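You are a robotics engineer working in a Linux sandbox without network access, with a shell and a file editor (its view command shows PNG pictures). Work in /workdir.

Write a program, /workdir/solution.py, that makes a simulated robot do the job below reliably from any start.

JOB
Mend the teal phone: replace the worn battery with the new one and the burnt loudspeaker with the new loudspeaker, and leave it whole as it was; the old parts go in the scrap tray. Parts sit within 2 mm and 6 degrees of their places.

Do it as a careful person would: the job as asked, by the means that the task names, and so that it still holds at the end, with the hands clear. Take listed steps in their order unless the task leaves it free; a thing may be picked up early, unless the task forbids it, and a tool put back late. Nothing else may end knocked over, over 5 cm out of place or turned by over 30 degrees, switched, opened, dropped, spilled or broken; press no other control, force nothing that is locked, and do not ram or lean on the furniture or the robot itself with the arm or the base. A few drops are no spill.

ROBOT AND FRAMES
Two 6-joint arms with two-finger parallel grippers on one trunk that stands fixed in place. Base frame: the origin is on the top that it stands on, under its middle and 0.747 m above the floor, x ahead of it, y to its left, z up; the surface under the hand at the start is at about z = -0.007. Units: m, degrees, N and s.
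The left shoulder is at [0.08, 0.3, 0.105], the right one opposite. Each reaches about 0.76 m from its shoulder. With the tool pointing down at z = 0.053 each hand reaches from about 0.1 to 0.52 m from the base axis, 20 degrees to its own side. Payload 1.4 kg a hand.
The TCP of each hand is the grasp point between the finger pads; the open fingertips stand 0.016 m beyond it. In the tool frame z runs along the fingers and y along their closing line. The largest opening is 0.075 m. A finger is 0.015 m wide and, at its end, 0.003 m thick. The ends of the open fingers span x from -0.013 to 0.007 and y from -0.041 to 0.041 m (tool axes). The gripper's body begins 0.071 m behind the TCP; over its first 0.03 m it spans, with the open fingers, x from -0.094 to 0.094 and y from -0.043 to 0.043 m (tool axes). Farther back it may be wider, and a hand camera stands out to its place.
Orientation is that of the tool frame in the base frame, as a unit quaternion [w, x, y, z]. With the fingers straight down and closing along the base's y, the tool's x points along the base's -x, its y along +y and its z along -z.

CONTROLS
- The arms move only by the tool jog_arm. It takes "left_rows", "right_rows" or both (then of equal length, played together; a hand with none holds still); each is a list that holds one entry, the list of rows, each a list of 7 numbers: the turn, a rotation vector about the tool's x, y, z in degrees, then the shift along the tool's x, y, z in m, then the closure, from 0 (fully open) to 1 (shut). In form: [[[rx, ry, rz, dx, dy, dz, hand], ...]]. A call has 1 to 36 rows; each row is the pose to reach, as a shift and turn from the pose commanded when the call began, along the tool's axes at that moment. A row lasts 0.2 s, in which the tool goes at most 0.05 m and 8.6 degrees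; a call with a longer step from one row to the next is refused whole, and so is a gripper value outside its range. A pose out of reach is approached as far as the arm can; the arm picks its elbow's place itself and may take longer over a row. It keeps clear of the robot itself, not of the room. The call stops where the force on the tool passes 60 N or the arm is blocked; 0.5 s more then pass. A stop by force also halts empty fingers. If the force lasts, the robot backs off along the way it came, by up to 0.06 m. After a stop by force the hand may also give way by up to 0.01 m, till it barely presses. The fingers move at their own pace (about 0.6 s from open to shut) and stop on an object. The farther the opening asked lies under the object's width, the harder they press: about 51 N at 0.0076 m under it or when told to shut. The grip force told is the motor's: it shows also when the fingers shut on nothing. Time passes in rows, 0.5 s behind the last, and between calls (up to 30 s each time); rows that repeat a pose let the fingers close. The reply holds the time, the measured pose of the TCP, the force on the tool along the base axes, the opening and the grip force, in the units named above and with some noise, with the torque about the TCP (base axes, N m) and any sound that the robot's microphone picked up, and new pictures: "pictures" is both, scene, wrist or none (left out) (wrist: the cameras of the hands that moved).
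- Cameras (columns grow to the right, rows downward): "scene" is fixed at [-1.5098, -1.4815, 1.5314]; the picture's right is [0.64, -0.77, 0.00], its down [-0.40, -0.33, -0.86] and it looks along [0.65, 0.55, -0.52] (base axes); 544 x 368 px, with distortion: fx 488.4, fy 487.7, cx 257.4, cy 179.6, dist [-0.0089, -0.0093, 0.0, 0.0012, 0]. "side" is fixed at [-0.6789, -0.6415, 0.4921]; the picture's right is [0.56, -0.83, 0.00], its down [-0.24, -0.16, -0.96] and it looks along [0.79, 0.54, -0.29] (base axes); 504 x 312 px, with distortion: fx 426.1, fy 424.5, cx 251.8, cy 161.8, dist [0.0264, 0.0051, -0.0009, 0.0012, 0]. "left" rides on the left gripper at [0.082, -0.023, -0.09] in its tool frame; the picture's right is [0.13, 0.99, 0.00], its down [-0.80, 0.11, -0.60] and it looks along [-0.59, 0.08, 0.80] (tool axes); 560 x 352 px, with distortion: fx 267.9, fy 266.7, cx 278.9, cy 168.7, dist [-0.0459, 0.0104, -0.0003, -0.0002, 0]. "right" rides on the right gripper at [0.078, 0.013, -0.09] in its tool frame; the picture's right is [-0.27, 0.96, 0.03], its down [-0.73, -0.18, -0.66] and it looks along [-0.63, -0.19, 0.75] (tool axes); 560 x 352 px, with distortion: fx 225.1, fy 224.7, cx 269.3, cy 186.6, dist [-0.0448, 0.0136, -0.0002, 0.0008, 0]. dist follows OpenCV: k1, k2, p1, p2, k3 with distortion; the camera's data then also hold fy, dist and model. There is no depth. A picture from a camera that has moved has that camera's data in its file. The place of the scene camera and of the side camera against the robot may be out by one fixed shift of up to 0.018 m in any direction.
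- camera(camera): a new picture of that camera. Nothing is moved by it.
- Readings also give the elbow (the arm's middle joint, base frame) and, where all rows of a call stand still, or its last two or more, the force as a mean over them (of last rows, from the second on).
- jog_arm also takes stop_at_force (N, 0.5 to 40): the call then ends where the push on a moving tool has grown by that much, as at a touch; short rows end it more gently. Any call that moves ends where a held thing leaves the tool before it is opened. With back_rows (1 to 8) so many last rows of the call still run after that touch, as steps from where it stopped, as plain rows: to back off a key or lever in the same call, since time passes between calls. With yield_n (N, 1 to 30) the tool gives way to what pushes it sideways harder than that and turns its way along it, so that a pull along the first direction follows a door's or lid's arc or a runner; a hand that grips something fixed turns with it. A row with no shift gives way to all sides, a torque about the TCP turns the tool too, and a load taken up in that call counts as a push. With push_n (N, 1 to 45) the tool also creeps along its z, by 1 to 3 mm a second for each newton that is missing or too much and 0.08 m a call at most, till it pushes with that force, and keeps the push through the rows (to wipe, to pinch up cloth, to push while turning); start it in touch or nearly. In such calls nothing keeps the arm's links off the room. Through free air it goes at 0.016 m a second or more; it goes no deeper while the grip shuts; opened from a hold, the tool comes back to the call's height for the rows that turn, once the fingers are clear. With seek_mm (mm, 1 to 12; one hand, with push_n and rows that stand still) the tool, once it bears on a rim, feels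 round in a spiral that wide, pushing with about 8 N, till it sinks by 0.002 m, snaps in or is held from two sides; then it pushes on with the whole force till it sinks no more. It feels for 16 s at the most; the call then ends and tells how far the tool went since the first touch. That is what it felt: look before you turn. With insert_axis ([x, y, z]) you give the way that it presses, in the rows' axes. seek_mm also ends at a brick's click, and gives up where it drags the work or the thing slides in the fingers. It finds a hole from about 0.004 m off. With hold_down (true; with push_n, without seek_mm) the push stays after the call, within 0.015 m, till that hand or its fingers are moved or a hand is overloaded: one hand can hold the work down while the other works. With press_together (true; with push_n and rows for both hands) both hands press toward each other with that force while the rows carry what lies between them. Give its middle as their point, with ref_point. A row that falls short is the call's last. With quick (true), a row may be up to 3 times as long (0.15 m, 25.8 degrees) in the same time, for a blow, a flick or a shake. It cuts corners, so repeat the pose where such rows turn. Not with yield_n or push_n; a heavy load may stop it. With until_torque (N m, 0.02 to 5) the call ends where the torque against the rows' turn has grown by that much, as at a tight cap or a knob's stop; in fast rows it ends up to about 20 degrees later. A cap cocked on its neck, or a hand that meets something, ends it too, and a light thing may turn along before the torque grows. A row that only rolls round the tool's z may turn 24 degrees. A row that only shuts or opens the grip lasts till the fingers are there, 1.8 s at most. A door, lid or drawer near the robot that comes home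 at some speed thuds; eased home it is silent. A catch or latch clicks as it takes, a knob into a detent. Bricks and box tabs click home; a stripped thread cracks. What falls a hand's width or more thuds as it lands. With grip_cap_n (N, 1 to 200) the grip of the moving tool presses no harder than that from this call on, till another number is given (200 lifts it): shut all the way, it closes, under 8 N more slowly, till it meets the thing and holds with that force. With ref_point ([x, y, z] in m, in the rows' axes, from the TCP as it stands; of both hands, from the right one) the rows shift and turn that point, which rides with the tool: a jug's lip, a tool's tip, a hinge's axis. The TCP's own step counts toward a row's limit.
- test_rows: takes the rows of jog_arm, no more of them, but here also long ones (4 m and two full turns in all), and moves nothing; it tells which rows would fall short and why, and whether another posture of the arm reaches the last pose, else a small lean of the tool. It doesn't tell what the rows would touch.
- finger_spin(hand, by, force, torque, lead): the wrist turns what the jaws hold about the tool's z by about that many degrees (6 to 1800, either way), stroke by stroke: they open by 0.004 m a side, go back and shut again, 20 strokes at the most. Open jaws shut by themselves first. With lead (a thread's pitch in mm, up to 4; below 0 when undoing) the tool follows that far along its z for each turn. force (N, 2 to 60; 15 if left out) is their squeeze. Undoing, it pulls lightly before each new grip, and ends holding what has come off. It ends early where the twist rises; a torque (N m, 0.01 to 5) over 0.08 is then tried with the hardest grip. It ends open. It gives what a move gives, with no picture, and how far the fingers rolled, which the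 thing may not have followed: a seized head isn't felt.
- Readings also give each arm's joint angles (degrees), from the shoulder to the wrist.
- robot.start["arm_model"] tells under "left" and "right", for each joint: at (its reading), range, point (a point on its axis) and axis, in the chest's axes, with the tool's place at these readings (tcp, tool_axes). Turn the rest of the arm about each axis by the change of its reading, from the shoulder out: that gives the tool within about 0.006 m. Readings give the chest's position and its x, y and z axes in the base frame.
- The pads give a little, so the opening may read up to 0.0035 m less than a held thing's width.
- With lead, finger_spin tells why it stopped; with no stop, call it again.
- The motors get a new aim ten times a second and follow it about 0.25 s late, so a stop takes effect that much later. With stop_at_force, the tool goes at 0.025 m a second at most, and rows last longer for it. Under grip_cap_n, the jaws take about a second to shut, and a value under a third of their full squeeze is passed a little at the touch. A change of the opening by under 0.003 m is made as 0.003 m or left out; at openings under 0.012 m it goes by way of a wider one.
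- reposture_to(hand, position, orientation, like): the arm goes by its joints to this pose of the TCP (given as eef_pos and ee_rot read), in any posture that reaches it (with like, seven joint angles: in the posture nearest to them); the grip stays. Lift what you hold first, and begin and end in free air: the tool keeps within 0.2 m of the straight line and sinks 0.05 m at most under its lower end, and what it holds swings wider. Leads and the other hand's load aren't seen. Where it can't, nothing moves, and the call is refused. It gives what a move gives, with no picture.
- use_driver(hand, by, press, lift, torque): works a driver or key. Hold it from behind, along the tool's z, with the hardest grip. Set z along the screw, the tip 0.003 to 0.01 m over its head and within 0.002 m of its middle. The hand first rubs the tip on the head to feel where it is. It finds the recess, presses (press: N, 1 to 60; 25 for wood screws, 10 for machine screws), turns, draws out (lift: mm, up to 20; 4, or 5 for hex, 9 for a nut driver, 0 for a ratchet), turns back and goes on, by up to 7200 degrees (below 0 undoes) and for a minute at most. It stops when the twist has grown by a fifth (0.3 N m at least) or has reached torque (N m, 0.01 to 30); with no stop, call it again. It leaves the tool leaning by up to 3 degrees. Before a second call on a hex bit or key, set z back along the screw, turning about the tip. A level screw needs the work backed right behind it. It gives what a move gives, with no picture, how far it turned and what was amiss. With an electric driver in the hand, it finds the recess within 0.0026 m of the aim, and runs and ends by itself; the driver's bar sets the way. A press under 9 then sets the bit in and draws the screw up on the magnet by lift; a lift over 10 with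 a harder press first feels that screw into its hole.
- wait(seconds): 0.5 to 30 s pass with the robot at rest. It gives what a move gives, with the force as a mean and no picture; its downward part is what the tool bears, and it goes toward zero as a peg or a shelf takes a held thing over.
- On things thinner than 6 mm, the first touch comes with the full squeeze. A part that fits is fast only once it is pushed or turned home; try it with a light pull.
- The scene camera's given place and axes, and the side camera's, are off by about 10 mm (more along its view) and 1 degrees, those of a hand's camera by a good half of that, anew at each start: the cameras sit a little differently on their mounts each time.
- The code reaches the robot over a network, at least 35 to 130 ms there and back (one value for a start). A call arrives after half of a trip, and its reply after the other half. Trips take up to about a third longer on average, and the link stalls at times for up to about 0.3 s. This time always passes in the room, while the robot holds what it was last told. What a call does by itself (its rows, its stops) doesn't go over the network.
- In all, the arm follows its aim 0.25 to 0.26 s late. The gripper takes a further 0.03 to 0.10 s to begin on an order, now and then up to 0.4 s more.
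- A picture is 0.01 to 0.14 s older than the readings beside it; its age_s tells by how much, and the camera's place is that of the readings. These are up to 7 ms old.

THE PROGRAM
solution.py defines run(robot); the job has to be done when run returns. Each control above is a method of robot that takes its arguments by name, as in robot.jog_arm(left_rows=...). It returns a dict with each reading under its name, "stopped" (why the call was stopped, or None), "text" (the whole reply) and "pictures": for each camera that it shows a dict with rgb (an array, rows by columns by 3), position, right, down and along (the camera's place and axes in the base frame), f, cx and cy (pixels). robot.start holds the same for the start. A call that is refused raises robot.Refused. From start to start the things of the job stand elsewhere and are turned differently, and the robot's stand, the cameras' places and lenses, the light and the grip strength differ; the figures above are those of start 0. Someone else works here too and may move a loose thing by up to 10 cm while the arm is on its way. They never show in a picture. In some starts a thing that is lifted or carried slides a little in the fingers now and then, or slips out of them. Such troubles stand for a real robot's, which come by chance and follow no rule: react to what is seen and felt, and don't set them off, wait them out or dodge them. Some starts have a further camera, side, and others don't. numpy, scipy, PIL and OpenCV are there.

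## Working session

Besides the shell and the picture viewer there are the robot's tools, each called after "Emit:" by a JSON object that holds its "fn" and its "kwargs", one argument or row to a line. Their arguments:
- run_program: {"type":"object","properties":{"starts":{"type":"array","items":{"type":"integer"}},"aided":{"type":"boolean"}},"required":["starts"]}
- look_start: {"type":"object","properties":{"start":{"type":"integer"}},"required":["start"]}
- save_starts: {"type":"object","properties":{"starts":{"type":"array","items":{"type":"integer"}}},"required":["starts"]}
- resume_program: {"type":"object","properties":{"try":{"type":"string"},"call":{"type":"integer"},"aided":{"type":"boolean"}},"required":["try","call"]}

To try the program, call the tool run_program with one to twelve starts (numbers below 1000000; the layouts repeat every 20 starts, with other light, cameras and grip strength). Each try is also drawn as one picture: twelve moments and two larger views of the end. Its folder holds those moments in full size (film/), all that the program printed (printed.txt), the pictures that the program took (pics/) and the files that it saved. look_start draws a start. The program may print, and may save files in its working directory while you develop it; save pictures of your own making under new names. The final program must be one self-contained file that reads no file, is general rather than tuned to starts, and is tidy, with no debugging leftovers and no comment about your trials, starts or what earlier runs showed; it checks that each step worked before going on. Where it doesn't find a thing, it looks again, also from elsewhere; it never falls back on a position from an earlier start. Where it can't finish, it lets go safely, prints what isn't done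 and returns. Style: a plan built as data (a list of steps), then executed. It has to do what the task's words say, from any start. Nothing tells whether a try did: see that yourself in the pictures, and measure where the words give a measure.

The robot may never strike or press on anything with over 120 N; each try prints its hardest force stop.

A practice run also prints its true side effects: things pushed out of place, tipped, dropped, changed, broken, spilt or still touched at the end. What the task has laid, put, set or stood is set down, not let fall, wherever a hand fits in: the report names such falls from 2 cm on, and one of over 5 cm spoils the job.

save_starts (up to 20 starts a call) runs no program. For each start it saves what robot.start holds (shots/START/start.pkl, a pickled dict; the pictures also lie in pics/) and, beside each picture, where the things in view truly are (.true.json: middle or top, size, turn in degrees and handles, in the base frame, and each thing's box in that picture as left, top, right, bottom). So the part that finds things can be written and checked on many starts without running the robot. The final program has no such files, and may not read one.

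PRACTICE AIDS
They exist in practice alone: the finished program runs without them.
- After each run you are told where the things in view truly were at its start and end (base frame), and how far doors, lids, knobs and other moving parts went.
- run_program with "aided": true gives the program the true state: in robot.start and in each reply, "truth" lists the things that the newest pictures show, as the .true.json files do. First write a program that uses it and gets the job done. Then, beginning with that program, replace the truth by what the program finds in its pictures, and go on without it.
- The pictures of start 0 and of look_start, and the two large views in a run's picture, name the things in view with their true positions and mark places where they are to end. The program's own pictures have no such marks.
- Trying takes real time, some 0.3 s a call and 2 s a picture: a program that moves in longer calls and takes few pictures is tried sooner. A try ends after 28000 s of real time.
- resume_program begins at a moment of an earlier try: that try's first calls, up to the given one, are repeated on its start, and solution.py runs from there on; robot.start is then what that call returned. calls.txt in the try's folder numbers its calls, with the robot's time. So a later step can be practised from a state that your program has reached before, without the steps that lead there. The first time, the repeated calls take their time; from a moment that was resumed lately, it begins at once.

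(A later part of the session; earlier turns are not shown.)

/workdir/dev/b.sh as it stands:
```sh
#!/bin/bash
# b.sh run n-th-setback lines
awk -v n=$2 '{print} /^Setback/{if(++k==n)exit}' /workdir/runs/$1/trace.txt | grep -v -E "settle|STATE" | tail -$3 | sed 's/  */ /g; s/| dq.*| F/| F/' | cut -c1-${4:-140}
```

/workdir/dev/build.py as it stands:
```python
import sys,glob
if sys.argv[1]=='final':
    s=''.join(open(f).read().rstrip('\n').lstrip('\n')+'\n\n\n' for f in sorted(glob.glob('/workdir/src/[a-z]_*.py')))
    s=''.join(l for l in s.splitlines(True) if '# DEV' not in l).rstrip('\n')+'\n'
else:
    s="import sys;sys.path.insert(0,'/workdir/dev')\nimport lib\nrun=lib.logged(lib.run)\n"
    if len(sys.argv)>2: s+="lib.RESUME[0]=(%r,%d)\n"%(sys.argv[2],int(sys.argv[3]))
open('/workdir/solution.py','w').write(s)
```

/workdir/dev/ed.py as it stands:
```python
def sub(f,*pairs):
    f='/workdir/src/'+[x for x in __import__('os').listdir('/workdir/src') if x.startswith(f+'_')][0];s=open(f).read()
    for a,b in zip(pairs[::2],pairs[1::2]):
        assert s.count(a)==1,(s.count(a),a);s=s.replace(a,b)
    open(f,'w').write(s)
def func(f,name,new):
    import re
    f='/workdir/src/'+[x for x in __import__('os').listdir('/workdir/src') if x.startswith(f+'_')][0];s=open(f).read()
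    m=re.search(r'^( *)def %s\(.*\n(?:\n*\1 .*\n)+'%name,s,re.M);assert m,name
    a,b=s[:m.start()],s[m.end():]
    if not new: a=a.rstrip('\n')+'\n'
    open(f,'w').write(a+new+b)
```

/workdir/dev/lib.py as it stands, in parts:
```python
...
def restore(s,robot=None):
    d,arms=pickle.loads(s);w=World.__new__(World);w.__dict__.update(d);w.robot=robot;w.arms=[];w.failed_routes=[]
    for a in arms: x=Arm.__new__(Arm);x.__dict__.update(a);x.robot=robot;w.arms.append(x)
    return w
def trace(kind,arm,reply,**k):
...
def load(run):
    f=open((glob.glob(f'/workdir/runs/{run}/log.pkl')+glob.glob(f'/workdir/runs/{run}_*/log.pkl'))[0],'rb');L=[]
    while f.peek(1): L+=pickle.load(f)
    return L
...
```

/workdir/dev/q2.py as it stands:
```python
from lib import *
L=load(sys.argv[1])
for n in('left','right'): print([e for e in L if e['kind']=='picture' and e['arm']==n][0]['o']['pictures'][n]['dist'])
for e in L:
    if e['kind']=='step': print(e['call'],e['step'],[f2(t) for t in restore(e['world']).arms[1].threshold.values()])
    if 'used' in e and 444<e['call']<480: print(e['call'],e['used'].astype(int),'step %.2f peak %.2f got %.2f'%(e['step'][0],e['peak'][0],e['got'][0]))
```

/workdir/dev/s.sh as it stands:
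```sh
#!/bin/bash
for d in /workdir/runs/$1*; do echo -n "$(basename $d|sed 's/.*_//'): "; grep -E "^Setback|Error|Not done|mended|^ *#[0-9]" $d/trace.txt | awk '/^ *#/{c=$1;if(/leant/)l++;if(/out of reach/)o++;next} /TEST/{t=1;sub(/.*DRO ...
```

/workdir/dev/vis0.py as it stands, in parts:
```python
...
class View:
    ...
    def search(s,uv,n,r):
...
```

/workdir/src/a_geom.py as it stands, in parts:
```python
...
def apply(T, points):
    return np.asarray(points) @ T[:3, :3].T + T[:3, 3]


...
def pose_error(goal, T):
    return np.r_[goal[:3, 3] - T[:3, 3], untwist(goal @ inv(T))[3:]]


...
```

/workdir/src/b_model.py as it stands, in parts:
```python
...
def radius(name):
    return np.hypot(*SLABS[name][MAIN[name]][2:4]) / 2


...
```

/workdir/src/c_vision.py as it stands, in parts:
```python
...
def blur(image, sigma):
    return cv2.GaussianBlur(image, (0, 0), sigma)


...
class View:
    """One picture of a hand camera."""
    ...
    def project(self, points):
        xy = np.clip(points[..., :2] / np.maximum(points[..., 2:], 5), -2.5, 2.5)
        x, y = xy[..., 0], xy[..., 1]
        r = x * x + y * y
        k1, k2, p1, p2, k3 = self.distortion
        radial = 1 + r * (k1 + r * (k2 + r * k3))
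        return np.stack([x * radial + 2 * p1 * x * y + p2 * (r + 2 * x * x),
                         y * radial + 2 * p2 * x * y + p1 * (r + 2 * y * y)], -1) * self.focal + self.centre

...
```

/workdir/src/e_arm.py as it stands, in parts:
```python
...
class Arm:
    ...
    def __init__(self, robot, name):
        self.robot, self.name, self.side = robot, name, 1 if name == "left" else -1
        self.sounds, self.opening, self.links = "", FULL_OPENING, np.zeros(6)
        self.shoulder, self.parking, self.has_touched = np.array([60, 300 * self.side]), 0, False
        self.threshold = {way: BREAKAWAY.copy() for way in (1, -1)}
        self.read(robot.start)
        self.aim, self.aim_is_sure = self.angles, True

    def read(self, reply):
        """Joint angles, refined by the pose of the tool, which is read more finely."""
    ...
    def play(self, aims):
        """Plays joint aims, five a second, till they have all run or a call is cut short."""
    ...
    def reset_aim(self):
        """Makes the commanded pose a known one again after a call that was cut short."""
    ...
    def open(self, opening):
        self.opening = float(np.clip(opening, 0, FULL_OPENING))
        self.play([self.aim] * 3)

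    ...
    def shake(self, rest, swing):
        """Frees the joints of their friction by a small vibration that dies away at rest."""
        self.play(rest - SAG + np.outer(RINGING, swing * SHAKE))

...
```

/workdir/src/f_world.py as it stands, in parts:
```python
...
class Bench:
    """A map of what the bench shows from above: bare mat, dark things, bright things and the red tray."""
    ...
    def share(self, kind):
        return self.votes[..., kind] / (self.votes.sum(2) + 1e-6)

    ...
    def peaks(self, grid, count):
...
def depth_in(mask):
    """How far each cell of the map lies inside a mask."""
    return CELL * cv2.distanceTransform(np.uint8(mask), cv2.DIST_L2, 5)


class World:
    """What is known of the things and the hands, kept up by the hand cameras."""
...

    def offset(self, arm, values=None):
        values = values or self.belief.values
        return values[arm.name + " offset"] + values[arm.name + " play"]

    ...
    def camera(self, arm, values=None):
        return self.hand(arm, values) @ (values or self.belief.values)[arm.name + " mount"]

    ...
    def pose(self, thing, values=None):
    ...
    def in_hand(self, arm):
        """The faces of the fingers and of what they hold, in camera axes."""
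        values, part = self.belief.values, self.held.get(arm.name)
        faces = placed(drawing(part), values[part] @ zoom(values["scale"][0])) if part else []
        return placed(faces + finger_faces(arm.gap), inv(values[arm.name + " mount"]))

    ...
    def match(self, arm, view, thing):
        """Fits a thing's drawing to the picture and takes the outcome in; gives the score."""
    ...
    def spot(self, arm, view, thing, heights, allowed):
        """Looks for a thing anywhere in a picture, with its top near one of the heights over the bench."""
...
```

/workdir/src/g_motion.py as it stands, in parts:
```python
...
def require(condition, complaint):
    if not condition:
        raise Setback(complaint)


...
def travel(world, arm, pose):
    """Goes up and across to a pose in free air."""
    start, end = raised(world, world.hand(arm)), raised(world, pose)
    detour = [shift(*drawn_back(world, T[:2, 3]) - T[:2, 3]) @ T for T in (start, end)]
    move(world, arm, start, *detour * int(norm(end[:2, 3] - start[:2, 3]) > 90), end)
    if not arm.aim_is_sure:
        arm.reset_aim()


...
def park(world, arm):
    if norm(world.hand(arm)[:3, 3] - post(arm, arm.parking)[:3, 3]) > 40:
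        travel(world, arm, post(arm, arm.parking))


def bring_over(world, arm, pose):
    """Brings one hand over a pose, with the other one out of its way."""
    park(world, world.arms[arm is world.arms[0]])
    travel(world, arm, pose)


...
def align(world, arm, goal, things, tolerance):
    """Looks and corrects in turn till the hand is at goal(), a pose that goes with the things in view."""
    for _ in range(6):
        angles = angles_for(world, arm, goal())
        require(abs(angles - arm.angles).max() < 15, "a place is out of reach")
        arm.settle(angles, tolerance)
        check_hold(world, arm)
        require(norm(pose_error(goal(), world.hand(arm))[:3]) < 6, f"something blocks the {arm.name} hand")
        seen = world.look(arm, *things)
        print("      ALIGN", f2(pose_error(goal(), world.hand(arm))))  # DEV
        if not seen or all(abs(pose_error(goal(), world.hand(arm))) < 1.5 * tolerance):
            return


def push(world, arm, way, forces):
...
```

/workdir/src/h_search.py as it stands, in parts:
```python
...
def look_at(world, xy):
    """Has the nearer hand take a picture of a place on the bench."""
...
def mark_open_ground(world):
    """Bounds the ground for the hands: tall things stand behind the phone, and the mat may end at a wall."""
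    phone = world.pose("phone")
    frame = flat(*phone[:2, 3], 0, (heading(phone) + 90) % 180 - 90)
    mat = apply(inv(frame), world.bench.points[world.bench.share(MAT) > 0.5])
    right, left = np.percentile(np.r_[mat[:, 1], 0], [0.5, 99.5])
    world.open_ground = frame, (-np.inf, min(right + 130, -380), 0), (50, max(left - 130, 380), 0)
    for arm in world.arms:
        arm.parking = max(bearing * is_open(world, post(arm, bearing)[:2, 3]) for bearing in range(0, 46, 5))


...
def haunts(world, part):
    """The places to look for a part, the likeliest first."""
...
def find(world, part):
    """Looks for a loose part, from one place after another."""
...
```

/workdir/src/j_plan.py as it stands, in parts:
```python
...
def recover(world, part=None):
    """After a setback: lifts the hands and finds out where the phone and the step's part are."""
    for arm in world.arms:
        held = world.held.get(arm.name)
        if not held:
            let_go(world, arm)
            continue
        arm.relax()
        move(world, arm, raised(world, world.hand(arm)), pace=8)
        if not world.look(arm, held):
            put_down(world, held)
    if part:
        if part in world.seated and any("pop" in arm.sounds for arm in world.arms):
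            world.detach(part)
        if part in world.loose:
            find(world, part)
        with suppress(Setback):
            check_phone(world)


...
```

```bash
cd /workdir/dev; cat > ../solution.py <<'E'
import sys;sys.path.insert(0,'/workdir/dev')
from lib import *
def run(robot):
    w=World(robot);l,r=w.arms
    r.shake(r.aim+SAG,1)
    for i in range(3):
        r.play([r.aim+[0,-1,-0.8,0.8,0.7,0.7]]*2)
        l.reset_aim()
        r.shake(r.aim+SAG,1)
E
```

```text
(no output)
```

Emit:
{"fn": "run_program", "kwargs": {
  "starts": [0]
}}

```text
start 0: the program ran to its end; ended at 15 s after 10 calls; force stops 0; side effects: none; picture: runs/039_start0/film.png
truly, at the start (base frame, m): phone frame middle [0.35, 0.038, 0.026], turned -100.0 degrees; battery middle [0.287, 0.245, 0.007], turned 127.0 degrees; back shell middle [0.35, 0.038, 0.029], turned -100.0 degrees; scrap top [0.313, -0.282, -0.003], turned -97.0 degrees; scrap tray middle [0.313, -0.282, 0.006], turned -97.0 degrees; parts rest middle [0.295, 0.216, -0.001], turned -71.0 degrees; air duster can middle [0.584, -0.496, 0.083], turned -68.0 degrees; leaflet middle [0.602, -0.088, 0.116], turned -100.0 degrees; shell carton middle [0.723, 0.417, 0.077], turned -111.0 degrees; shell carton middle [0.728, 0.421, 0.044], turned -106.0 degrees; shell carton middle [0.732, 0.424, 0.01], turned -113.0 degrees
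truly, at the end (base frame, m): phone frame middle [0.35, 0.038, 0.026], turned -100.0 degrees; battery middle [0.287, 0.245, 0.007], turned 127.0 degrees; back shell middle [0.35, 0.038, 0.029], turned -100.0 degrees; scrap top [0.313, -0.282, -0.003], turned -97.0 degrees; scrap tray middle [0.313, -0.282, 0.006], turned -97.0 degrees; parts rest middle [0.295, 0.216, -0.001], turned -71.0 degrees; air duster can middle [0.584, -0.496, 0.083], turned -68.0 degrees; leaflet middle [0.602, -0.088, 0.116], turned -100.0 degrees; shell carton middle [0.723, 0.417, 0.077], turned -111.0 degrees; shell carton middle [0.728, 0.421, 0.044], turned -106.0 degrees; shell carton middle [0.732, 0.424, 0.01], turned -113.0 degrees
   #1 play r n9 t2 p 400.0 -291.4 105.7 | dq 0.1 -0.0 -0.0 0.0 0.0 -0.0 | F 0.6 0.0 0.8 | gap 75.2 
   #2 play r n2 t3 p 400.0 -292.6 105.9 | dq -0.0 0.9 0.8 -0.8 -0.6 -0.7 | F 1.0 -0.2 -0.1 | gap 75.2 
   #3 reset l n0 t0 p 399.7 291.6 101.5 | dq 0.0 0.3 0.1 0.0 -0.1 -0.0 | F 0.2 0.1 -0.4 | gap 75.2 {'sure': True}
   #4 play r n9 t6 p 399.4 -292.6 106.3 | dq 0.0 0.9 0.8 -0.6 -0.4 -0.3 | F -0.7 0.6 0.2 | gap 75.2 
   #5 play r n2 t8 p 399.8 -293.2 108.7 | dq -0.0 1.9 1.1 -1.1 -1.0 -0.9 | F 0.0 0.0 -1.7 | gap 75.2 
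   #6 reset l n0 t0 p 400.0 291.5 101.5 | dq 0.1 0.3 0.1 -0.1 0.0 0.0 | F 1.7 -0.1 0.4 | gap 75.2 {'sure': True}
   #7 play r n9 t11 p 399.6 -294.1 114.7 | dq 0.0 1.2 0.5 -0.5 -0.4 -0.4 | F 0.7 0.5 -0.5 | gap 75.2 
   #8 play r n2 t12 p 399.0 -294.6 118.5 | dq 0.1 1.5 1.3 -1.2 -0.8 -0.8 | F 0.1 0.6 -1.3 | gap 75.2 
   #9 reset l n0 t0 p 400.0 291.5 101.5 | dq 0.1 0.3 0.1 0.0 0.0 0.0 | F 1.8 0.4 0.3 | gap 75.2 {'sure': True}
   #10 play r n9 t15 p 398.8 -296.3 124.5 | dq 0.0 0.9 0.8 -0.8 -0.3 -0.3 | F 0.7 0.1 -1.1 | gap 75.2
```

```bash
cd /workdir/dev; python3 q2.py 037_start129 | head -2; python3 - <<'E'
from ed import *
sub('c','        r = x * x + y * y\n','        r = np.minimum(x * x + y * y, 3)\n')
func('e','reset_aim','''    def reset_aim(self, other):
        """Makes the commanded pose a known one again; that of the other arm becomes its measured one."""
        aim = np.clip(self.angles - SAG, JOINT_LOW, JOINT_HIGH)
        tool = self.tool(aim)
        with suppress(self.robot.Refused):
            reply = self.robot.reposture_to(
                hand=self.name, position=(tool[:3, 3] / 1000).tolist(), like=np.insert(aim, 2, 0).tolist(),
                orientation=np.roll(Rotation.from_matrix(tool[:3, :3]).as_quat(), 1).tolist())
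            self.start_afresh(reply)
            other.start_afresh(reply)
            self.aim = aim
        trace("reset", self, {"sure": self.aim_is_sure})  # DEV
''') if 0 else None
E
cat ed.py
```

```text
[-0.07  0.   -0.   -0.    0.  ]
[-0.03  0.01  0.   -0.    0.  ]
def sub(f,*pairs):
    f='/workdir/src/'+[x for x in __import__('os').listdir('/workdir/src') if x.startswith(f+'_')][0];s=open(f).read()
    for a,b in zip(pairs[::2],pairs[1::2]):
        assert s.count(a)==1,(s.count(a),a);s=s.replace(a,b)
    open(f,'w').write(s)
def func(f,name,new):
    import re
    f='/workdir/src/'+[x for x in __import__('os').listdir('/workdir/src') if x.startswith(f+'_')][0];s=open(f).read()
    m=re.search(r'^( *)def %s\(.*\n(?:\n*\1 .*\n)+'%name,s,re.M);assert m,name
    a,b=s[:m.start()],s[m.end():]
    if not new: a=a.rstrip('\n')+'\n'
    open(f,'w').write(a+new+b)
```

```bash
cd /workdir/dev; python3 - <<'E'
from ed import *
sub('e','''        self.threshold = {way: BREAKAWAY.copy() for way in (1, -1)}
        self.read(robot.start)
        self.aim, self.aim_is_sure = self.angles, True
''','''        self.start_afresh(robot.start)

    def start_afresh(self, reply):
        self.read(reply)
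        self.aim, self.aim_is_sure = self.angles, True
        self.threshold = {way: BREAKAWAY.copy() for way in (1, -1)}
''')
func('e','reset_aim','''    def reset_aim(self, other):
        """Makes the commanded pose a known one again; that of the other arm becomes its measured pose."""
        aim = np.clip(self.angles - SAG, JOINT_LOW, JOINT_HIGH)
        tool = self.tool(aim)
        with suppress(self.robot.Refused):
            reply = self.robot.reposture_to(
                hand=self.name, position=(tool[:3, 3] / 1000).tolist(), like=np.insert(aim, 2, 0).tolist(),
                orientation=np.roll(Rotation.from_matrix(tool[:3, :3]).as_quat(), 1).tolist())
            self.start_afresh(reply)
            other.start_afresh(reply)
            self.aim = aim
        trace("reset", self, {"sure": self.aim_is_sure})  # DEV
''')
sub('g','''    if not arm.aim_is_sure:
        arm.reset_aim()
''','''    if not (arm.aim_is_sure and world.other(arm).aim_is_sure):
        arm.reset_aim(world.other(arm))
''','park(world, world.arms[arm is world.arms[0]])','park(world, world.other(arm))',
'''        if not seen or all(abs(pose_error(goal(), world.hand(arm))) < 1.5 * tolerance):
            return
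''','''        if not seen or all(abs(pose_error(goal(), world.hand(arm))) < 1.5 * tolerance):
            return
    require(norm(pose_error(goal(), world.hand(arm))[:2]) < 3, f"the {arm.name} hand doesn't settle at its place")
''')
sub('f','''    def offset(self, arm, values=None):''','''    def other(self, arm):
        return self.arms[arm is self.arms[0]]

    def offset(self, arm, values=None):''')
sub('j','''        held = world.held.get(arm.name)
''','''        held, arm.aim_is_sure = world.held.get(arm.name), False
''')
sub('h','''    mat = apply(inv(frame), world.bench.points[world.bench.share(MAT) > 0.5])
''','''    _, patches = cv2.connectedComponents(np.uint8(world.bench.share(MAT) > 0.5))
    largest = np.bincount(np.r_[patches[patches > 0], 1]).argmax()
    mat = apply(inv(frame), world.bench.points[patches == largest])
''')
E
cat > q6.py <<'E'
from lib import *
QUIET[0]=True
for d in sorted(sum([glob.glob(f'/workdir/runs/{r}*') for r in sys.argv[1:]],[])):
    L=load(d.split('/')[-1])
    w=restore([e for e in L if e['kind']=='step' and e['step'][0]=='calibrate'][0]['world']);old=w.open_ground
    w.bench=Bench(w.bench.points[0,0,2])
    for e in [e for e in L if e['kind']=='picture'][:6]:
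        x=restore(e['world']);a=[a for a in x.arms if a.name==e['arm']][0];w.bench.add(View(e['o']['pictures'][e['arm']]),x.camera(a),x.in_hand(a))
    mark_open_ground(w)
    w2=restore([e for e in L if e['kind']=='step' and e['step'][0]=='find_tray'][0]['world']);mark_open_ground(w2)
    print(d[-12:],'old %.0f %.0f new %.0f %.0f later %.0f %.0f'%(old[1][1],old[2][1],w.open_ground[1][1],w.open_ground[2][1],w2.open_ground[1][1],w2.open_ground[2][1]),[int(a.parking) for a in w.arms+w2.arms])
E
python3 q6.py 037 032
```

```text
/032_start17 old -444 437 new -444 437 later -442 449 [45, 45, 45, 45]
/032_start18 old -420 436 new -420 436 later -446 440 [45, 30, 45, 45]
/032_start19 old -418 451 new -418 451 later -442 443 [45, 45, 45, 45]
s/032_start2 old -435 402 new -435 402 later -446 443 [45, 35, 45, 45]
/032_start21 old -443 472 new -443 472 later -450 467 [45, 45, 45, 45]
/032_start28 old -451 380 new -451 380 later -442 380 [45, 15, 45, 10]
/032_start30 old -453 430 new -451 431 later -453 433 [35, 45, 35, 45]
/032_start33 old -388 456 new -388 456 later -401 450 [25, 45, 20, 45]
s/032_start6 old -405 441 new -405 441 later -425 448 [25, 45, 30, 45]
s/032_start7 old -471 380 new -471 380 later -454 397 [45, 30, 45, 20]
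037_start122 old -428 408 new -428 408 later -445 445 [45, 35, 45, 45]
037_start123 old -530 420 new -439 420 later -453 432 [45, 25, 45, 30]
037_start124 old -454 380 new -454 380 later -452 395 [45, 20, 45, 20]
037_start125 old -454 408 new -454 408 later -450 411 [45, 25, 45, 25]
037_start126 old -401 437 new -402 437 later -426 448 [25, 45, 30, 45]
037_start127 old -478 380 new -478 380 later -455 397 [45, 30, 45, 20]
037_start128 old -454 380 new -454 380 later -438 380 [45, 15, 45, 5]
037_start129 old -380 525 new -380 442 later -380 450 [10, 45, 10, 45]
037_start130 old -449 420 new -449 420 later -449 441 [30, 45, 40, 45]
037_start131 old -439 396 new -439 396 later -451 422 [45, 15, 45, 25]
037_start132 old -443 381 new -443 381 later -443 411 [45, 45, 45, 25]
037_start133 old -384 456 new -384 456 later -399 453 [25, 45, 20, 45]
```

```bash
cd /workdir/dev; python3 build.py dev
```

```text
(no output)
```

Emit:
{"fn": "run_program", "kwargs": {
  "starts": [129,134,135,136,137,138,139,140,141,149,146,148]
}}

```text
start 129: the program ran to its end; ended at 689 s after 440 calls; force stops 0; side effects: none; picture: runs/040_start129/film.png
truly, at the start (base frame, m): phone frame middle [0.267, -0.133, 0.024], turned -104.0 degrees; battery middle [0.277, 0.048, 0.005], turned -140.0 degrees; loudspeaker middle [0.227, 0.014, 0.005], turned -143.0 degrees; back shell middle [0.267, -0.133, 0.027], turned -104.0 degrees; scrap top [0.204, -0.437, -0.006], turned -111.0 degrees; scrap tray middle [0.204, -0.437, 0.003], turned -111.0 degrees; shell carton middle [0.627, 0.238, 0.073], turned -155.0 degrees; shell carton middle [0.633, 0.238, 0.04], turned -150.0 degrees; shell carton middle [0.638, 0.237, 0.007], turned -157.0 degrees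; leaflet middle [0.503, -0.095, 0.113], turned -112.0 degrees; parts rest middle [0.257, 0.035, -0.003], turned -138.0 degrees
truly, at the end (base frame, m): phone frame middle [0.267, -0.133, 0.024], turned -104.0 degrees; battery middle [0.26, -0.132, 0.026], turned -104.0 degrees; loudspeaker middle [0.213, -0.132, 0.026], turned -104.0 degrees; back shell middle [0.267, -0.133, 0.027], turned -104.0 degrees; worn battery middle [0.19, -0.452, -0.003], turned -122.0 degrees; burnt loudspeaker middle [0.21, -0.396, -0.003], turned -152.0 degrees; scrap top [0.204, -0.437, -0.006], turned -111.0 degrees; scrap tray middle [0.204, -0.437, 0.003], turned -111.0 degrees; parts rest middle [0.258, 0.035, -0.003], turned -138.0 degrees; shell carton middle [0.627, 0.238, 0.073], turned -155.0 degrees; shell carton middle [0.633, 0.238, 0.04], turned -150.0 degrees; air duster can middle [0.425, -0.76, 0.079], turned -66.0 degrees; shell carton middle [0.638, 0.237, 0.007], turned -157.0 degrees

start 134: the program ran to its end; ended at 867 s after 546 calls; force stops 0; side effects: none; picture: runs/040_start134/film.png
truly, at the start (base frame, m): phone frame middle [0.291, 0.038, 0.023], turned -93.0 degrees; battery middle [0.303, 0.268, 0.006], turned 121.0 degrees; loudspeaker middle [0.341, 0.215, 0.006], turned 132.0 degrees; back shell middle [0.291, 0.038, 0.027], turned -93.0 degrees; scrap top [0.298, -0.278, -0.005], turned -86.0 degrees; parts rest middle [0.321, 0.248, -0.002], turned -55.0 degrees; scrap tray middle [0.298, -0.278, 0.003], turned -86.0 degrees; leaflet middle [0.53, 0.15, 0.122], turned -87.0 degrees; shell carton middle [0.561, 0.498, 0.074], turned -107.0 degrees; shell carton middle [0.565, 0.502, 0.041], turned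 -102.0 degrees; shell carton middle [0.569, 0.506, 0.008], turned -109.0 degrees; air duster can middle [0.608, -0.508, 0.083], turned -100.0 degrees
truly, at the end (base frame, m): phone frame middle [0.291, 0.038, 0.023], turned -93.0 degrees; battery middle [0.285, 0.038, 0.026], turned -92.0 degrees; back shell middle [0.291, 0.038, 0.027], turned -93.0 degrees; worn battery middle [0.294, -0.252, -0.003], turned -90.0 degrees; burnt loudspeaker middle [0.298, -0.313, -0.003], turned 150.0 degrees; scrap top [0.298, -0.278, -0.005], turned -86.0 degrees; scrap tray middle [0.298, -0.278, 0.003], turned -86.0 degrees; parts rest middle [0.321, 0.248, -0.002], turned -55.0 degrees; shell carton middle [0.561, 0.498, 0.074], turned -107.0 degrees; shell carton middle [0.565, 0.502, 0.041], turned -102.0 degrees; shell carton middle [0.569, 0.506, 0.008], turned -109.0 degrees; air duster can middle [0.608, -0.508, 0.083], turned -100.0 degrees

start 135: the program ran to its end; ended at 763 s after 484 calls; force stops 0; side effects: none; picture: runs/040_start135/film.png
truly, at the start (base frame, m): phone frame middle [0.352, 0.058, 0.032], turned -84.0 degrees; battery middle [0.263, 0.319, 0.013], turned -91.0 degrees; back shell middle [0.352, 0.058, 0.035], turned -84.0 degrees; scrap top [0.409, -0.266, 0.002], turned -94.0 degrees; scrap tray middle [0.409, -0.266, 0.011], turned -94.0 degrees; parts rest middle [0.256, 0.292, 0.004], turned -96.0 degrees; leaflet middle [0.571, 0.107, 0.124], turned -79.0 degrees; shell carton middle [0.545, 0.541, 0.087], turned -140.0 degrees; shell carton middle [0.551, 0.542, 0.051], turned -135.0 degrees; shell carton middle [0.556, 0.543, 0.016], turned -142.0 degrees; air duster can middle [0.741,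 -0.444, 0.084], turned -32.0 degrees
truly, at the end (base frame, m): phone frame middle [0.352, 0.058, 0.032], turned -84.0 degrees; back shell middle [0.352, 0.058, 0.035], turned -84.0 degrees; worn battery middle [0.413, -0.291, 0.004], turned -60.0 degrees; burnt loudspeaker middle [0.417, -0.227, 0.004], turned 120.0 degrees; scrap top [0.409, -0.266, 0.002], turned -94.0 degrees; parts rest middle [0.256, 0.292, 0.004], turned -96.0 degrees; scrap tray middle [0.409, -0.266, 0.011], turned -94.0 degrees; shell carton middle [0.545, 0.541, 0.087], turned -140.0 degrees; shell carton middle [0.551, 0.542, 0.051], turned -135.0 degrees; shell carton middle [0.556, 0.543, 0.016], turned -142.0 degrees

start 136: the program ran to its end; ended at 831 s after 507 calls; force stops 0; side effects: none; picture: runs/040_start136/film.png
truly, at the start (base frame, m): phone frame middle [0.304, 0.064, 0.022], turned -79.0 degrees; battery middle [0.247, 0.299, 0.004], turned 91.0 degrees; loudspeaker middle [0.242, 0.229, 0.004], turned -107.0 degrees; back shell middle [0.304, 0.064, 0.025], turned -79.0 degrees; scrap top [0.399, -0.211, -0.006], turned -98.0 degrees; scrap tray middle [0.399, -0.211, 0.002], turned -98.0 degrees; leaflet middle [0.529, 0.19, 0.126], turned -83.0 degrees; parts rest middle [0.244, 0.266, -0.004], turned -92.0 degrees; shell carton middle [0.484, 0.562, 0.073], turned -106.0 degrees; shell carton middle [0.488, 0.566, 0.04], turned -101.0 degrees; air duster can middle [0.701, -0.33, 0.086], turned -50.0 degrees; shell carton middle [0.492, 0.57, 0.007], turned -108.0 degrees
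truly, at the end (base frame, m): phone frame middle [0.304, 0.064, 0.022], turned -79.0 degrees; battery middle [0.297, 0.062, 0.025], turned -79.0 degrees; back shell middle [0.304, 0.064, 0.025], turned -79.0 degrees; worn battery middle [0.399, -0.237, -0.004], turned -61.0 degrees; burnt loudspeaker middle [0.408, -0.174, -0.004], turned 150.0 degrees; scrap top [0.399, -0.211, -0.006], turned -98.0 degrees; parts rest middle [0.244, 0.266, -0.004], turned -92.0 degrees; scrap tray middle [0.399, -0.211, 0.002], turned -98.0 degrees; shell carton middle [0.484, 0.562, 0.073], turned -106.0 degrees; shell carton middle [0.488, 0.566, 0.04], turned -101.0 degrees; shell carton middle [0.492, 0.57, 0.007], turned -108.0 degrees; leaflet middle [0.529, 0.19, 0.126], turned -83.0 degrees

start 137: the program ran to its end; ended at 800 s after 486 calls; force stops 0; side effects: none; picture: runs/040_start137/film.png
truly, at the start (base frame, m): phone frame middle [0.355, 0.031, 0.031], turned -76.0 degrees; battery middle [0.196, 0.123, 0.012], turned 102.0 degrees; loudspeaker middle [0.2, 0.056, 0.012], turned 86.0 degrees; back shell middle [0.355, 0.031, 0.034], turned -76.0 degrees; scrap top [0.468, -0.242, 0.0], turned -61.0 degrees; scrap tray middle [0.468, -0.242, 0.008], turned -61.0 degrees; leaflet middle [0.592, 0.158, 0.131], turned -80.0 degrees; shell carton middle [0.477, 0.536, 0.078], turned -38.0 degrees; shell carton middle [0.475, 0.541, 0.046], turned -33.0 degrees; shell carton middle [0.473, 0.546, 0.013], turned -40.0 degrees; parts rest middle [0.198, 0.092, 0.003], turned -82.0 degrees; air duster can middle [0.729, -0.355, 0.093], turned -83.0 degrees
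truly, at the end (base frame, m): phone frame middle [0.355, 0.031, 0.031], turned -76.0 degrees; back shell middle [0.355, 0.031, 0.034], turned -76.0 degrees; worn battery middle [0.461, -0.22, 0.002], turned -121.0 degrees; burnt loudspeaker middle [0.494, -0.276, 0.002], turned 120.0 degrees; scrap top [0.468, -0.242, 0.0], turned -61.0 degrees; shell carton middle [0.477, 0.536, 0.078], turned -38.0 degrees; shell carton middle [0.475, 0.541, 0.046], turned -33.0 degrees; shell carton middle [0.473, 0.546, 0.013], turned -40.0 degrees; parts rest middle [0.198, 0.092, 0.003], turned -82.0 degrees; scrap tray middle [0.468, -0.242, 0.008], turned -61.0 degrees

start 138: the program ran to its end; ended at 668 s after 429 calls; force stops 0; side effects: none; picture: runs/040_start138/film.png
truly, at the start (base frame, m): phone frame middle [0.339, 0.04, 0.024], turned -85.0 degrees; battery middle [0.321, 0.209, 0.005], turned -33.0 degrees; loudspeaker middle [0.361, 0.154, 0.005], turned -52.0 degrees; back shell middle [0.339, 0.04, 0.027], turned -85.0 degrees; scrap top [0.37, -0.237, -0.006], turned -68.0 degrees; scrap tray middle [0.37, -0.237, 0.002], turned -68.0 degrees; parts rest middle [0.338, 0.184, -0.004], turned -45.0 degrees; leaflet middle [0.547, 0.176, 0.12], turned -84.0 degrees; air duster can middle [0.63, -0.418, 0.085], turned -104.0 degrees; shell carton middle [0.531, 0.563, 0.072], turned -130.0 degrees; shell carton middle [0.537, 0.565, 0.039], turned -125.0 degrees; shell carton middle [0.542, 0.567, 0.007], turned -132.0 degrees
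truly, at the end (base frame, m): phone frame middle [0.339, 0.04, 0.024], turned -85.0 degrees; back shell middle [0.339, 0.04, 0.027], turned -85.0 degrees; worn battery middle [0.364, -0.215, -0.004], turned -92.0 degrees; burnt loudspeaker middle [0.386, -0.273, -0.004], turned 148.0 degrees; scrap top [0.37, -0.237, -0.006], turned -68.0 degrees; scrap tray middle [0.37, -0.237, 0.002], turned -68.0 degrees; parts rest middle [0.338, 0.184, -0.004], turned -45.0 degrees; shell carton middle [0.531, 0.563, 0.072], turned -130.0 degrees; shell carton middle [0.537, 0.565, 0.039], turned -125.0 degrees; shell carton middle [0.542, 0.567, 0.007], turned -132.0 degrees; leaflet middle [0.547, 0.176, 0.12], turned -84.0 degrees; air duster can middle [0.63, -0.418, 0.085], turned -104.0 degrees

start 139: the program ran to its end; ended at 887 s after 523 calls; force stops 0; side effects: none; picture: runs/040_start139/film.png
truly, at the start (base frame, m): phone frame middle [0.35, 0.015, 0.026], turned -81.0 degrees; battery middle [0.182, 0.124, 0.007], turned -88.0 degrees; loudspeaker middle [0.199, 0.067, 0.007], turned 96.0 degrees; back shell middle [0.35, 0.015, 0.03], turned -81.0 degrees; scrap top [0.422, -0.255, -0.003], turned -83.0 degrees; scrap tray middle [0.422, -0.255, 0.005], turned -83.0 degrees; leaflet middle [0.577, 0.12, 0.122], turned -79.0 degrees; shell carton middle [0.512, 0.532, 0.084], turned -101.0 degrees; shell carton middle [0.516, 0.536, 0.047], turned -96.0 degrees; shell carton middle [0.52, 0.54, 0.011], turned -103.0 degrees; parts rest middle [0.189, 0.104, -0.001], turned -79.0 degrees; air duster can middle [0.745, -0.479, 0.078], turned -116.0 degrees
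truly, at the end (base frame, m): phone frame middle [0.35, 0.015, 0.026], turned -81.0 degrees; back shell middle [0.35, 0.015, 0.03], turned -80.0 degrees; worn battery middle [0.425, -0.233, -0.001], turned -62.0 degrees; burnt loudspeaker middle [0.435, -0.297, -0.001], turned -91.0 degrees; scrap top [0.423, -0.257, -0.003], turned -83.0 degrees; scrap tray middle [0.423, -0.257, 0.005], turned -83.0 degrees; parts rest middle [0.189, 0.104, -0.001], turned -79.0 degrees; shell carton middle [0.512, 0.532, 0.084], turned -101.0 degrees; shell carton middle [0.516, 0.536, 0.047], turned -96.0 degrees; shell carton middle [0.52, 0.54, 0.011], turned -103.0 degrees

start 140: the program ran to its end; ended at 721 s after 466 calls; force stops 0; side effects: none; picture: runs/040_start140/film.png
truly, at the start (base frame, m): phone frame middle [0.35, 0.038, 0.026], turned -100.0 degrees; battery middle [0.287, 0.245, 0.007], turned 127.0 degrees; loudspeaker middle [0.309, 0.18, 0.007], turned 87.0 degrees; back shell middle [0.35, 0.038, 0.029], turned -100.0 degrees; scrap top [0.313, -0.282, -0.003], turned -97.0 degrees; scrap tray middle [0.313, -0.282, 0.006], turned -97.0 degrees; parts rest middle [0.295, 0.216, -0.001], turned -71.0 degrees; air duster can middle [0.584, -0.496, 0.083], turned -68.0 degrees; leaflet middle [0.602, -0.088, 0.116], turned -100.0 degrees; shell carton middle [0.723, 0.417, 0.077], turned -111.0 degrees; shell carton middle [0.728, 0.421, 0.044], turned -106.0 degrees; shell carton middle [0.732, 0.424, 0.01], turned -113.0 degrees
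truly, at the end (base frame, m): phone frame middle [0.35, 0.038, 0.026], turned -100.0 degrees; battery middle [0.343, 0.04, 0.029], turned -100.0 degrees; back shell middle [0.35, 0.038, 0.029], turned -100.0 degrees; worn battery middle [0.321, -0.258, -0.001], turned -92.0 degrees; burnt loudspeaker middle [0.313, -0.321, -0.001], turned 178.0 degrees; scrap top [0.313, -0.282, -0.003], turned -97.0 degrees; scrap tray middle [0.313, -0.282, 0.006], turned -97.0 degrees; parts rest middle [0.295, 0.216, -0.001], turned -71.0 degrees; air duster can middle [0.584, -0.496, 0.083], turned -68.0 degrees

start 141: the program ran to its end; ended at 818 s after 490 calls; force stops 0; side effects: none; picture: runs/040_start141/film.png
truly, at the start (base frame, m): phone frame middle [0.359, -0.029, 0.033], turned -87.0 degrees; battery middle [0.454, 0.221, 0.013], turned -79.0 degrees; loudspeaker middle [0.461, 0.158, 0.013], turned -87.0 degrees; back shell middle [0.359, -0.029, 0.036], turned -87.0 degrees; scrap top [0.387, -0.347, 0.002], turned -80.0 degrees; scrap tray middle [0.387, -0.347, 0.01], turned -80.0 degrees; parts rest middle [0.455, 0.193, 0.005], turned -82.0 degrees; leaflet middle [0.584, -0.111, 0.125], turned -90.0 degrees; shell carton middle [0.574, 0.495, 0.081], turned -86.0 degrees; shell carton middle [0.577, 0.5, 0.048], turned -81.0 degrees; shell carton middle [0.579, 0.505, 0.015], turned -88.0 degrees; air duster can middle [0.653, -0.549, 0.085], turned -44.0 degrees
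truly, at the end (base frame, m): battery middle [0.352, -0.029, 0.035], turned -87.0 degrees; loudspeaker middle [0.305, -0.044, 0.035], turned -88.0 degrees; back shell middle [0.359, -0.029, 0.036], turned -87.0 degrees; worn battery middle [0.384, -0.327, 0.004], turned -62.0 degrees; burnt loudspeaker middle [0.397, -0.388, 0.004], turned 89.0 degrees; scrap top [0.389, -0.347, 0.002], turned -78.0 degrees; scrap tray middle [0.389, -0.347, 0.01], turned -78.0 degrees; parts rest middle [0.455, 0.193, 0.005], turned -82.0 degrees; shell carton middle [0.574, 0.495, 0.081], turned -86.0 degrees; shell carton middle [0.577, 0.5, 0.048], turned -81.0 degrees; shell carton middle [0.579, 0.505, 0.015], turned -88.0 degrees

start 149: the program ran to its end; ended at 779 s after 477 calls; force stops 0; side effects: none; picture: runs/040_start149/film.png
truly, at the start (base frame, m): phone frame middle [0.267, -0.133, 0.024], turned -104.0 degrees; battery middle [0.277, 0.048, 0.005], turned -140.0 degrees; loudspeaker middle [0.227, 0.014, 0.005], turned -143.0 degrees; back shell middle [0.267, -0.133, 0.027], turned -104.0 degrees; scrap top [0.204, -0.437, -0.006], turned -111.0 degrees; scrap tray middle [0.204, -0.437, 0.003], turned -111.0 degrees; shell carton middle [0.627, 0.238, 0.073], turned -155.0 degrees; shell carton middle [0.633, 0.238, 0.04], turned -150.0 degrees; shell carton middle [0.638, 0.237, 0.007], turned -157.0 degrees; leaflet middle [0.503, -0.095, 0.113], turned -112.0 degrees; parts rest middle [0.257, 0.035, -0.003], turned -138.0 degrees
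truly, at the end (base frame, m): phone frame middle [0.267, -0.133, 0.024], turned -104.0 degrees; battery middle [0.26, -0.132, 0.026], turned -104.0 degrees; back shell middle [0.267, -0.133, 0.027], turned -104.0 degrees; worn battery middle [0.191, -0.453, -0.003], turned 179.0 degrees; burnt loudspeaker middle [0.212, -0.397, -0.003], turned -151.0 degrees; scrap top [0.204, -0.437, -0.006], turned -111.0 degrees; scrap tray middle [0.204, -0.437, 0.003], turned -111.0 degrees; parts rest middle [0.257, 0.035, -0.003], turned -138.0 degrees; shell carton middle [0.627, 0.238, 0.073], turned -155.0 degrees; shell carton middle [0.633, 0.238, 0.04], turned -150.0 degrees; air duster can middle [0.425, -0.76, 0.079], turned -66.0 degrees; shell carton middle [0.638, 0.237, 0.007], turned -157.0 degrees

start 146: the program ran to its end; ended at 753 s after 474 calls; force stops 0; side effects: none; picture: runs/040_start146/film.png
truly, at the start (base frame, m): phone frame middle [0.266, -0.076, 0.028], turned -98.0 degrees; battery middle [0.343, 0.081, 0.009], turned 80.0 degrees; loudspeaker middle [0.329, 0.016, 0.009], turned 70.0 degrees; back shell middle [0.266, -0.076, 0.031], turned -98.0 degrees; scrap top [0.231, -0.387, -0.001], turned -87.0 degrees; shell carton middle [0.587, 0.381, 0.083], turned -119.0 degrees; shell carton middle [0.592, 0.384, 0.048], turned -114.0 degrees; scrap tray middle [0.231, -0.387, 0.007], turned -87.0 degrees; shell carton middle [0.597, 0.387, 0.013], turned -121.0 degrees; parts rest middle [0.34, 0.053, 0.001], turned -103.0 degrees; leaflet middle [0.516, 0.006, 0.134], turned -98.0 degrees; air duster can middle [0.511, -0.671, 0.087], turned -138.0 degrees
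truly, at the end (base frame, m): phone frame middle [0.266, -0.076, 0.028], turned -98.0 degrees; battery middle [0.26, -0.075, 0.031], turned -98.0 degrees; large board cover middle [0.308, -0.081, 0.031], turned -98.0 degrees; narrow bottom cover middle [0.215, -0.069, 0.031], turned -98.0 degrees; back shell middle [0.266, -0.076, 0.031], turned -98.0 degrees; worn battery middle [0.232, -0.409, 0.001], turned -89.0 degrees; burnt loudspeaker middle [0.229, -0.349, 0.001], turned -149.0 degrees; scrap top [0.231, -0.387, -0.001], turned -87.0 degrees; scrap tray middle [0.231, -0.387, 0.007], turned -87.0 degrees; shell carton middle [0.587, 0.381, 0.083], turned -119.0 degrees; parts rest middle [0.34, 0.053, 0.001], turned -103.0 degrees; shell carton middle [0.592, 0.384, 0.048], turned -114.0 degrees; shell carton middle [0.597, 0.387, 0.013], turned -121.0 degrees; air duster can middle [0.511, -0.671, 0.087], turned -138.0 degrees

start 148: the program ran to its end; ended at 802 s after 518 calls; force stops 0; side effects: none; picture: runs/040_start148/film.png
truly, at the start (base frame, m): phone frame middle [0.264, 0.128, 0.026], turned -79.0 degrees; battery middle [0.206, 0.385, 0.007], turned -49.0 degrees; loudspeaker middle [0.259, 0.343, 0.007], turned -50.0 degrees; back shell middle [0.264, 0.128, 0.03], turned -79.0 degrees; scrap top [0.342, -0.162, -0.004], turned -79.0 degrees; scrap tray middle [0.342, -0.162, 0.005], turned -79.0 degrees; parts rest middle [0.23, 0.369, -0.002], turned -45.0 degrees; air duster can middle [0.641, -0.308, 0.085], turned -104.0 degrees; leaflet middle [0.506, 0.057, 0.126], turned -86.0 degrees; shell carton middle [0.442, 0.653, 0.08], turned -45.0 degrees; shell carton middle [0.441, 0.659, 0.045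], turned -40.0 degrees; shell carton middle [0.439, 0.665, 0.01], turned -47.0 degrees; wire spool middle [0.664, -0.559, 0.006], turned -129.0 degrees
truly, at the end (base frame, m): phone frame middle [0.264, 0.128, 0.026], turned -79.0 degrees; battery middle [0.257, 0.126, 0.029], turned -79.0 degrees; back shell middle [0.264, 0.128, 0.03], turned -79.0 degrees; worn battery middle [0.337, -0.137, -0.002], turned -61.0 degrees; burnt loudspeaker middle [0.354, -0.198, -0.002], turned -150.0 degrees; scrap top [0.342, -0.162, -0.004], turned -79.0 degrees; parts rest middle [0.23, 0.369, -0.002], turned -45.0 degrees; scrap tray middle [0.342, -0.162, 0.005], turned -79.0 degrees; shell carton middle [0.442, 0.653, 0.08], turned -45.0 degrees; shell carton middle [0.441, 0.659, 0.045], turned -40.0 degrees; shell carton middle [0.439, 0.665, 0.01], turned -47.0 degrees; air duster can middle [0.641, -0.308, 0.085], turned -104.0 degrees
```

```bash
cd /workdir/dev; ./s.sh 040
```

```text
start129: #287 upper cover isn't where it was; #440 The phone is mended.; 
start134: #246 new battery slipped out of the fingers; #546 The phone is mended.; 
start135: #484 The phone is mended.; 
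start136: #507 The phone is mended.; 
start137: #486 The phone is mended.; 
start138: #429 The phone is mended.; 
start139: #523 The phone is mended.; 
start140: #466 The phone is mended.; 
start141: #490 The phone is mended.; 
start146: #474 The phone is mended.; 
start148: #518 The phone is mended.; 
start149: #477 The phone is mended.; 
```

```bash
cd /workdir/dev; ./b.sh 040_start134 1 14 330; ./b.sh 040_start129 1 6 200; grep -A12 "Setback" ../runs/040_start129/trace.txt | grep -E "fit|#" | tail -5 | cut -c1-140
```

```text
 #241 picture right
 fit new battery -0.29 0.29 -0.27 0.09 -0.04 0.22 -0.22 score 0.72 share 1.00
 ALIGN -0.32 -0.28 -0.14 0.28 -0.07 0.24
 #242 play r n6 t385 p 162.5 -74.1 -4.4 | F 0.0 0.0 -0.2 | gap 57.8 
 #243 picture right
 fit new battery -0.02 0.33 -0.27 0.10 -0.05 0.10 -0.35 score 0.74 share 1.00
 ALIGN 0.24 0.97 -0.40 0.25 -0.10 0.11
 #244 play r n3 t386 p 162.6 -74.1 -4.3 | F -0.3 0.5 0.0 | gap 47.6 
 GAP new battery 47.6 47.34986451858058 0.9707928402533854
 #245 picture right
 fit new battery 0.19 -0.58 -0.01 -0.06 -0.03 -0.02 -0.12 score 0.76 share 0.82
 GRIPPED 0.79 0.66 -0.52 0.20 -0.12 0.05 0.9711348811375915
 #246 play r n9 t388 p 163.6 -73.4 52.0 | F 0.9 0.1 -1.8 | gap 0.0 {'stopped': 'stopped in row 6 (right hand): the held thing left the tool; the commanded pose is now the measured one', 'stopped in row 6 (right hand)': 'the held thing left the tool; the commanded pose is now the measured one'}
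Setback: the new battery slipped out of the fingers
 fit upper cover -0.01 0.26 -0.02 0.12 -0.59 0.02 0.04 score 0.81 share 1.00
 #286 play r n8 t446 p 225.4 -263.0 5.3 | F 0.1 -0.1 -0.8 | gap 65.0 
 #287 picture right
 fit upper cover 0.82 0.84 0.20 0.21 -0.10 -0.02 -0.14 score 0.05 share 1.00
 fit upper cover 4.96 5.33 0.68 -0.03 -0.08 -1.25 0.08 score 0.07 share 0.91
Setback: the upper cover isn't where it was
   #294 picture right
      fit upper cover    -0.28   1.03  -2.56  -0.57  -0.18  -4.27  -0.07 score 0.83 share 1.00
      fit upper cover     0.17  -0.95  -2.33   0.54  -0.80  -4.28  -0.06 score 0.55 share 1.00
      fit upper cover     3.64 -23.17  -1.73   0.61  -0.48   5.69  -0.33 score 0.55 share 1.00
      fit upper cover    -3.78  23.26  -2.00  -0.60  -0.21   5.70  -0.34 score 0.83 share 1.00
```

```bash
cd /workdir/dev; cat > q7.py <<'E'
import glob,sys,re,numpy as np,collections
M=collections.defaultdict(list)
for d in sorted(sum([glob.glob(f'/workdir/runs/{r}*') for r in sys.argv[1:]],[])):
    cur=[];
    for l in list(open(d+'/trace.txt'))+['']:
        m=re.match(r' *fit ([a-z ]+?) +-?\d.*score (\S+) share (\S+)',l)
        if m: cur.append((m[1],float(m[2])*min(1,float(m[3])/.55)))
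        else:
            if len(cur)>=6 and len({c[0] for c in cur})==1:
                s=np.array([c[1] for c in cur]);i=s.argmax()
                if s[i]>.42: M[cur[0][0]].append((round(s[i]-s[i^1],2),round(s[i],2),d.split('/')[-1].replace('start','')))
            cur=[]
for k,v in M.items():
    v=sorted(v);print(k,len(v),'median',v[len(v)//2][0],[(float(a),float(b),c) for a,b,c in v[:7]])
E
python3 q7.py 031 032 033 037 040
```

```text
phone 104 median 0.11 [(0.04, 0.66, '037_133'), (0.08, 0.74, '031_14'), (0.08, 0.77, '032_7'), (0.08, 0.78, '033_100'), (0.09, 0.7, '031_14'), (0.09, 0.71, '033_104'), (0.09, 0.72, '032_18')]
new battery 56 median 0.2 [(0.04, 0.68, '032_17'), (0.07, 0.71, '040_137'), (0.1, 0.64, '037_130'), (0.1, 0.73, '040_136'), (0.12, 0.8, '037_124'), (0.13, 0.65, '037_127'), (0.14, 0.79, '031_4')]
new speaker 62 median 0.16 [(0.04, 0.53, '037_129'), (0.05, 0.43, '037_129'), (0.05, 0.54, '037_129'), (0.06, 0.44, '037_129'), (0.06, 0.56, '037_129'), (0.09, 0.58, '037_129'), (0.09, 0.65, '040_146')]
shell 10 median 0.2 [(0.16, 0.75, '032_30'), (0.17, 0.7, '031_3'), (0.17, 0.72, '031_12'), (0.18, 0.74, '031_12'), (0.19, 0.64, '032_7'), (0.2, 0.65, '032_7'), (0.26, 0.63, '032_7')]
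lower cover 4 median 0.1 [(0.09, 0.74, '032_7'), (0.1, 0.64, '033_103'), (0.1, 0.7, '033_19'), (0.13, 0.73, '033_19')]
burnt speaker 2 median 0.15 [(0.07, 0.52, '033_100'), (0.15, 0.65, '033_7')]
upper cover 11 median 0.31 [(0.19, 0.57, '033_105'), (0.24, 0.84, '033_101'), (0.26, 0.84, '033_101'), (0.28, 0.83, '040_129'), (0.31, 0.85, '033_108'), (0.31, 0.86, '033_108'), (0.31, 0.86, '033_108')]
worn battery 1 median 0.19 [(0.19, 0.83, '033_102')]
```

```bash
cd /workdir/dev; python3 - <<'E'
from ed import *
func('h','find_phone','''def search(world, thing, places, heights, allowed):
    """Looks for a thing around one place after another, and makes sure of it from right above."""
    def spotted(xy):
        return world.spot(*look_at(world, xy), thing, heights(xy), lambda points: allowed(points, xy))

    require(any(spotted(xy) and spotted(world.pose(thing)[:2, 3]) for xy in places), f"the {thing} is nowhere to be seen")


def within(points, xy, distance):
    return norm(points[..., :2] - xy, axis=-1) < distance


def find_phone(world):
    x, y = world.bench.points[..., 0], world.bench.points[..., 1]
    likely = blur(world.bench.share(DARK) - world.bench.share(BRIGHT), 30 / CELL) * (abs(x - 320) < 150) * (abs(y) < 250)
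    search(world, "phone", world.bench.peaks(likely, 4), lambda xy: [HEIGHT["phone"]], lambda points, xy: within(points, xy, 100))
''')
func('h','find','''def find(world, part):
    """Finds a loose part: on its rest, on the bench or, if it has slipped, on the phone."""
    def heights(xy):
        on_phone = part in world.loose and within(xy, world.pose("phone")[:2, 3], 120)
        return [13 if part.startswith("new") else 9] + [HEIGHT["phone"]] * int(on_phone)

    def allowed(points, xy):
        taken = [within(points, world.pose(twin)[:2, 3], 15) for twin in twins]
        return (world.bench.at(cluttered, points) < 70) & within(points, xy, 170) & ~np.any(taken, 0)

    twins = [other for other in [*world.loose, *world.seated] if other != part and radius(other) == radius(part)]
    cluttered = depth_in(world.bench.share(BRIGHT) > 0.3)
    search(world, part, list(haunts(world, part)), heights, allowed)
    world.loose.add(part)
''')
E
python3 - <<'E'
import cv2
from lib import *
ims=[]
for r in ['040_start134','040_start138','040_start141','040_start146']:
    P=[e for e in load(r) if e['kind']=='picture']
    best=max(P[:25],key=lambda e:(e['o']['pictures'][e['arm']]['rgb'].min(2)>110).sum())
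    ims.append(best['o']['pictures'][best['arm']]['rgb'][::-1,::-1,::-1])
E
ls ../runs/037_start129/film | head -20; python3 -c "
import cv2,glob
f=sorted(glob.glob('/workdir/runs/037_start129/film/*.png'))[1];im=cv2.imread(f);print(im.shape);h,w=im.shape[:2];cv2.imwrite('/workdir/pics/m.png',cv2.resize(im[:int(h*.5),int(w*.35):int(w*.8)],None,fx=4,fy=4,interpolation=cv2.INTER_CUBIC))"
```

```text
00_0s.png
01_48s.png
02_96s.png
03_142s.png
04_225s.png
05_351s.png
06_539s.png
07_702s.png
08_865s.png
09_1019s.png
10_1259s.png
11_1475s.png
(400, 640, 3)
```

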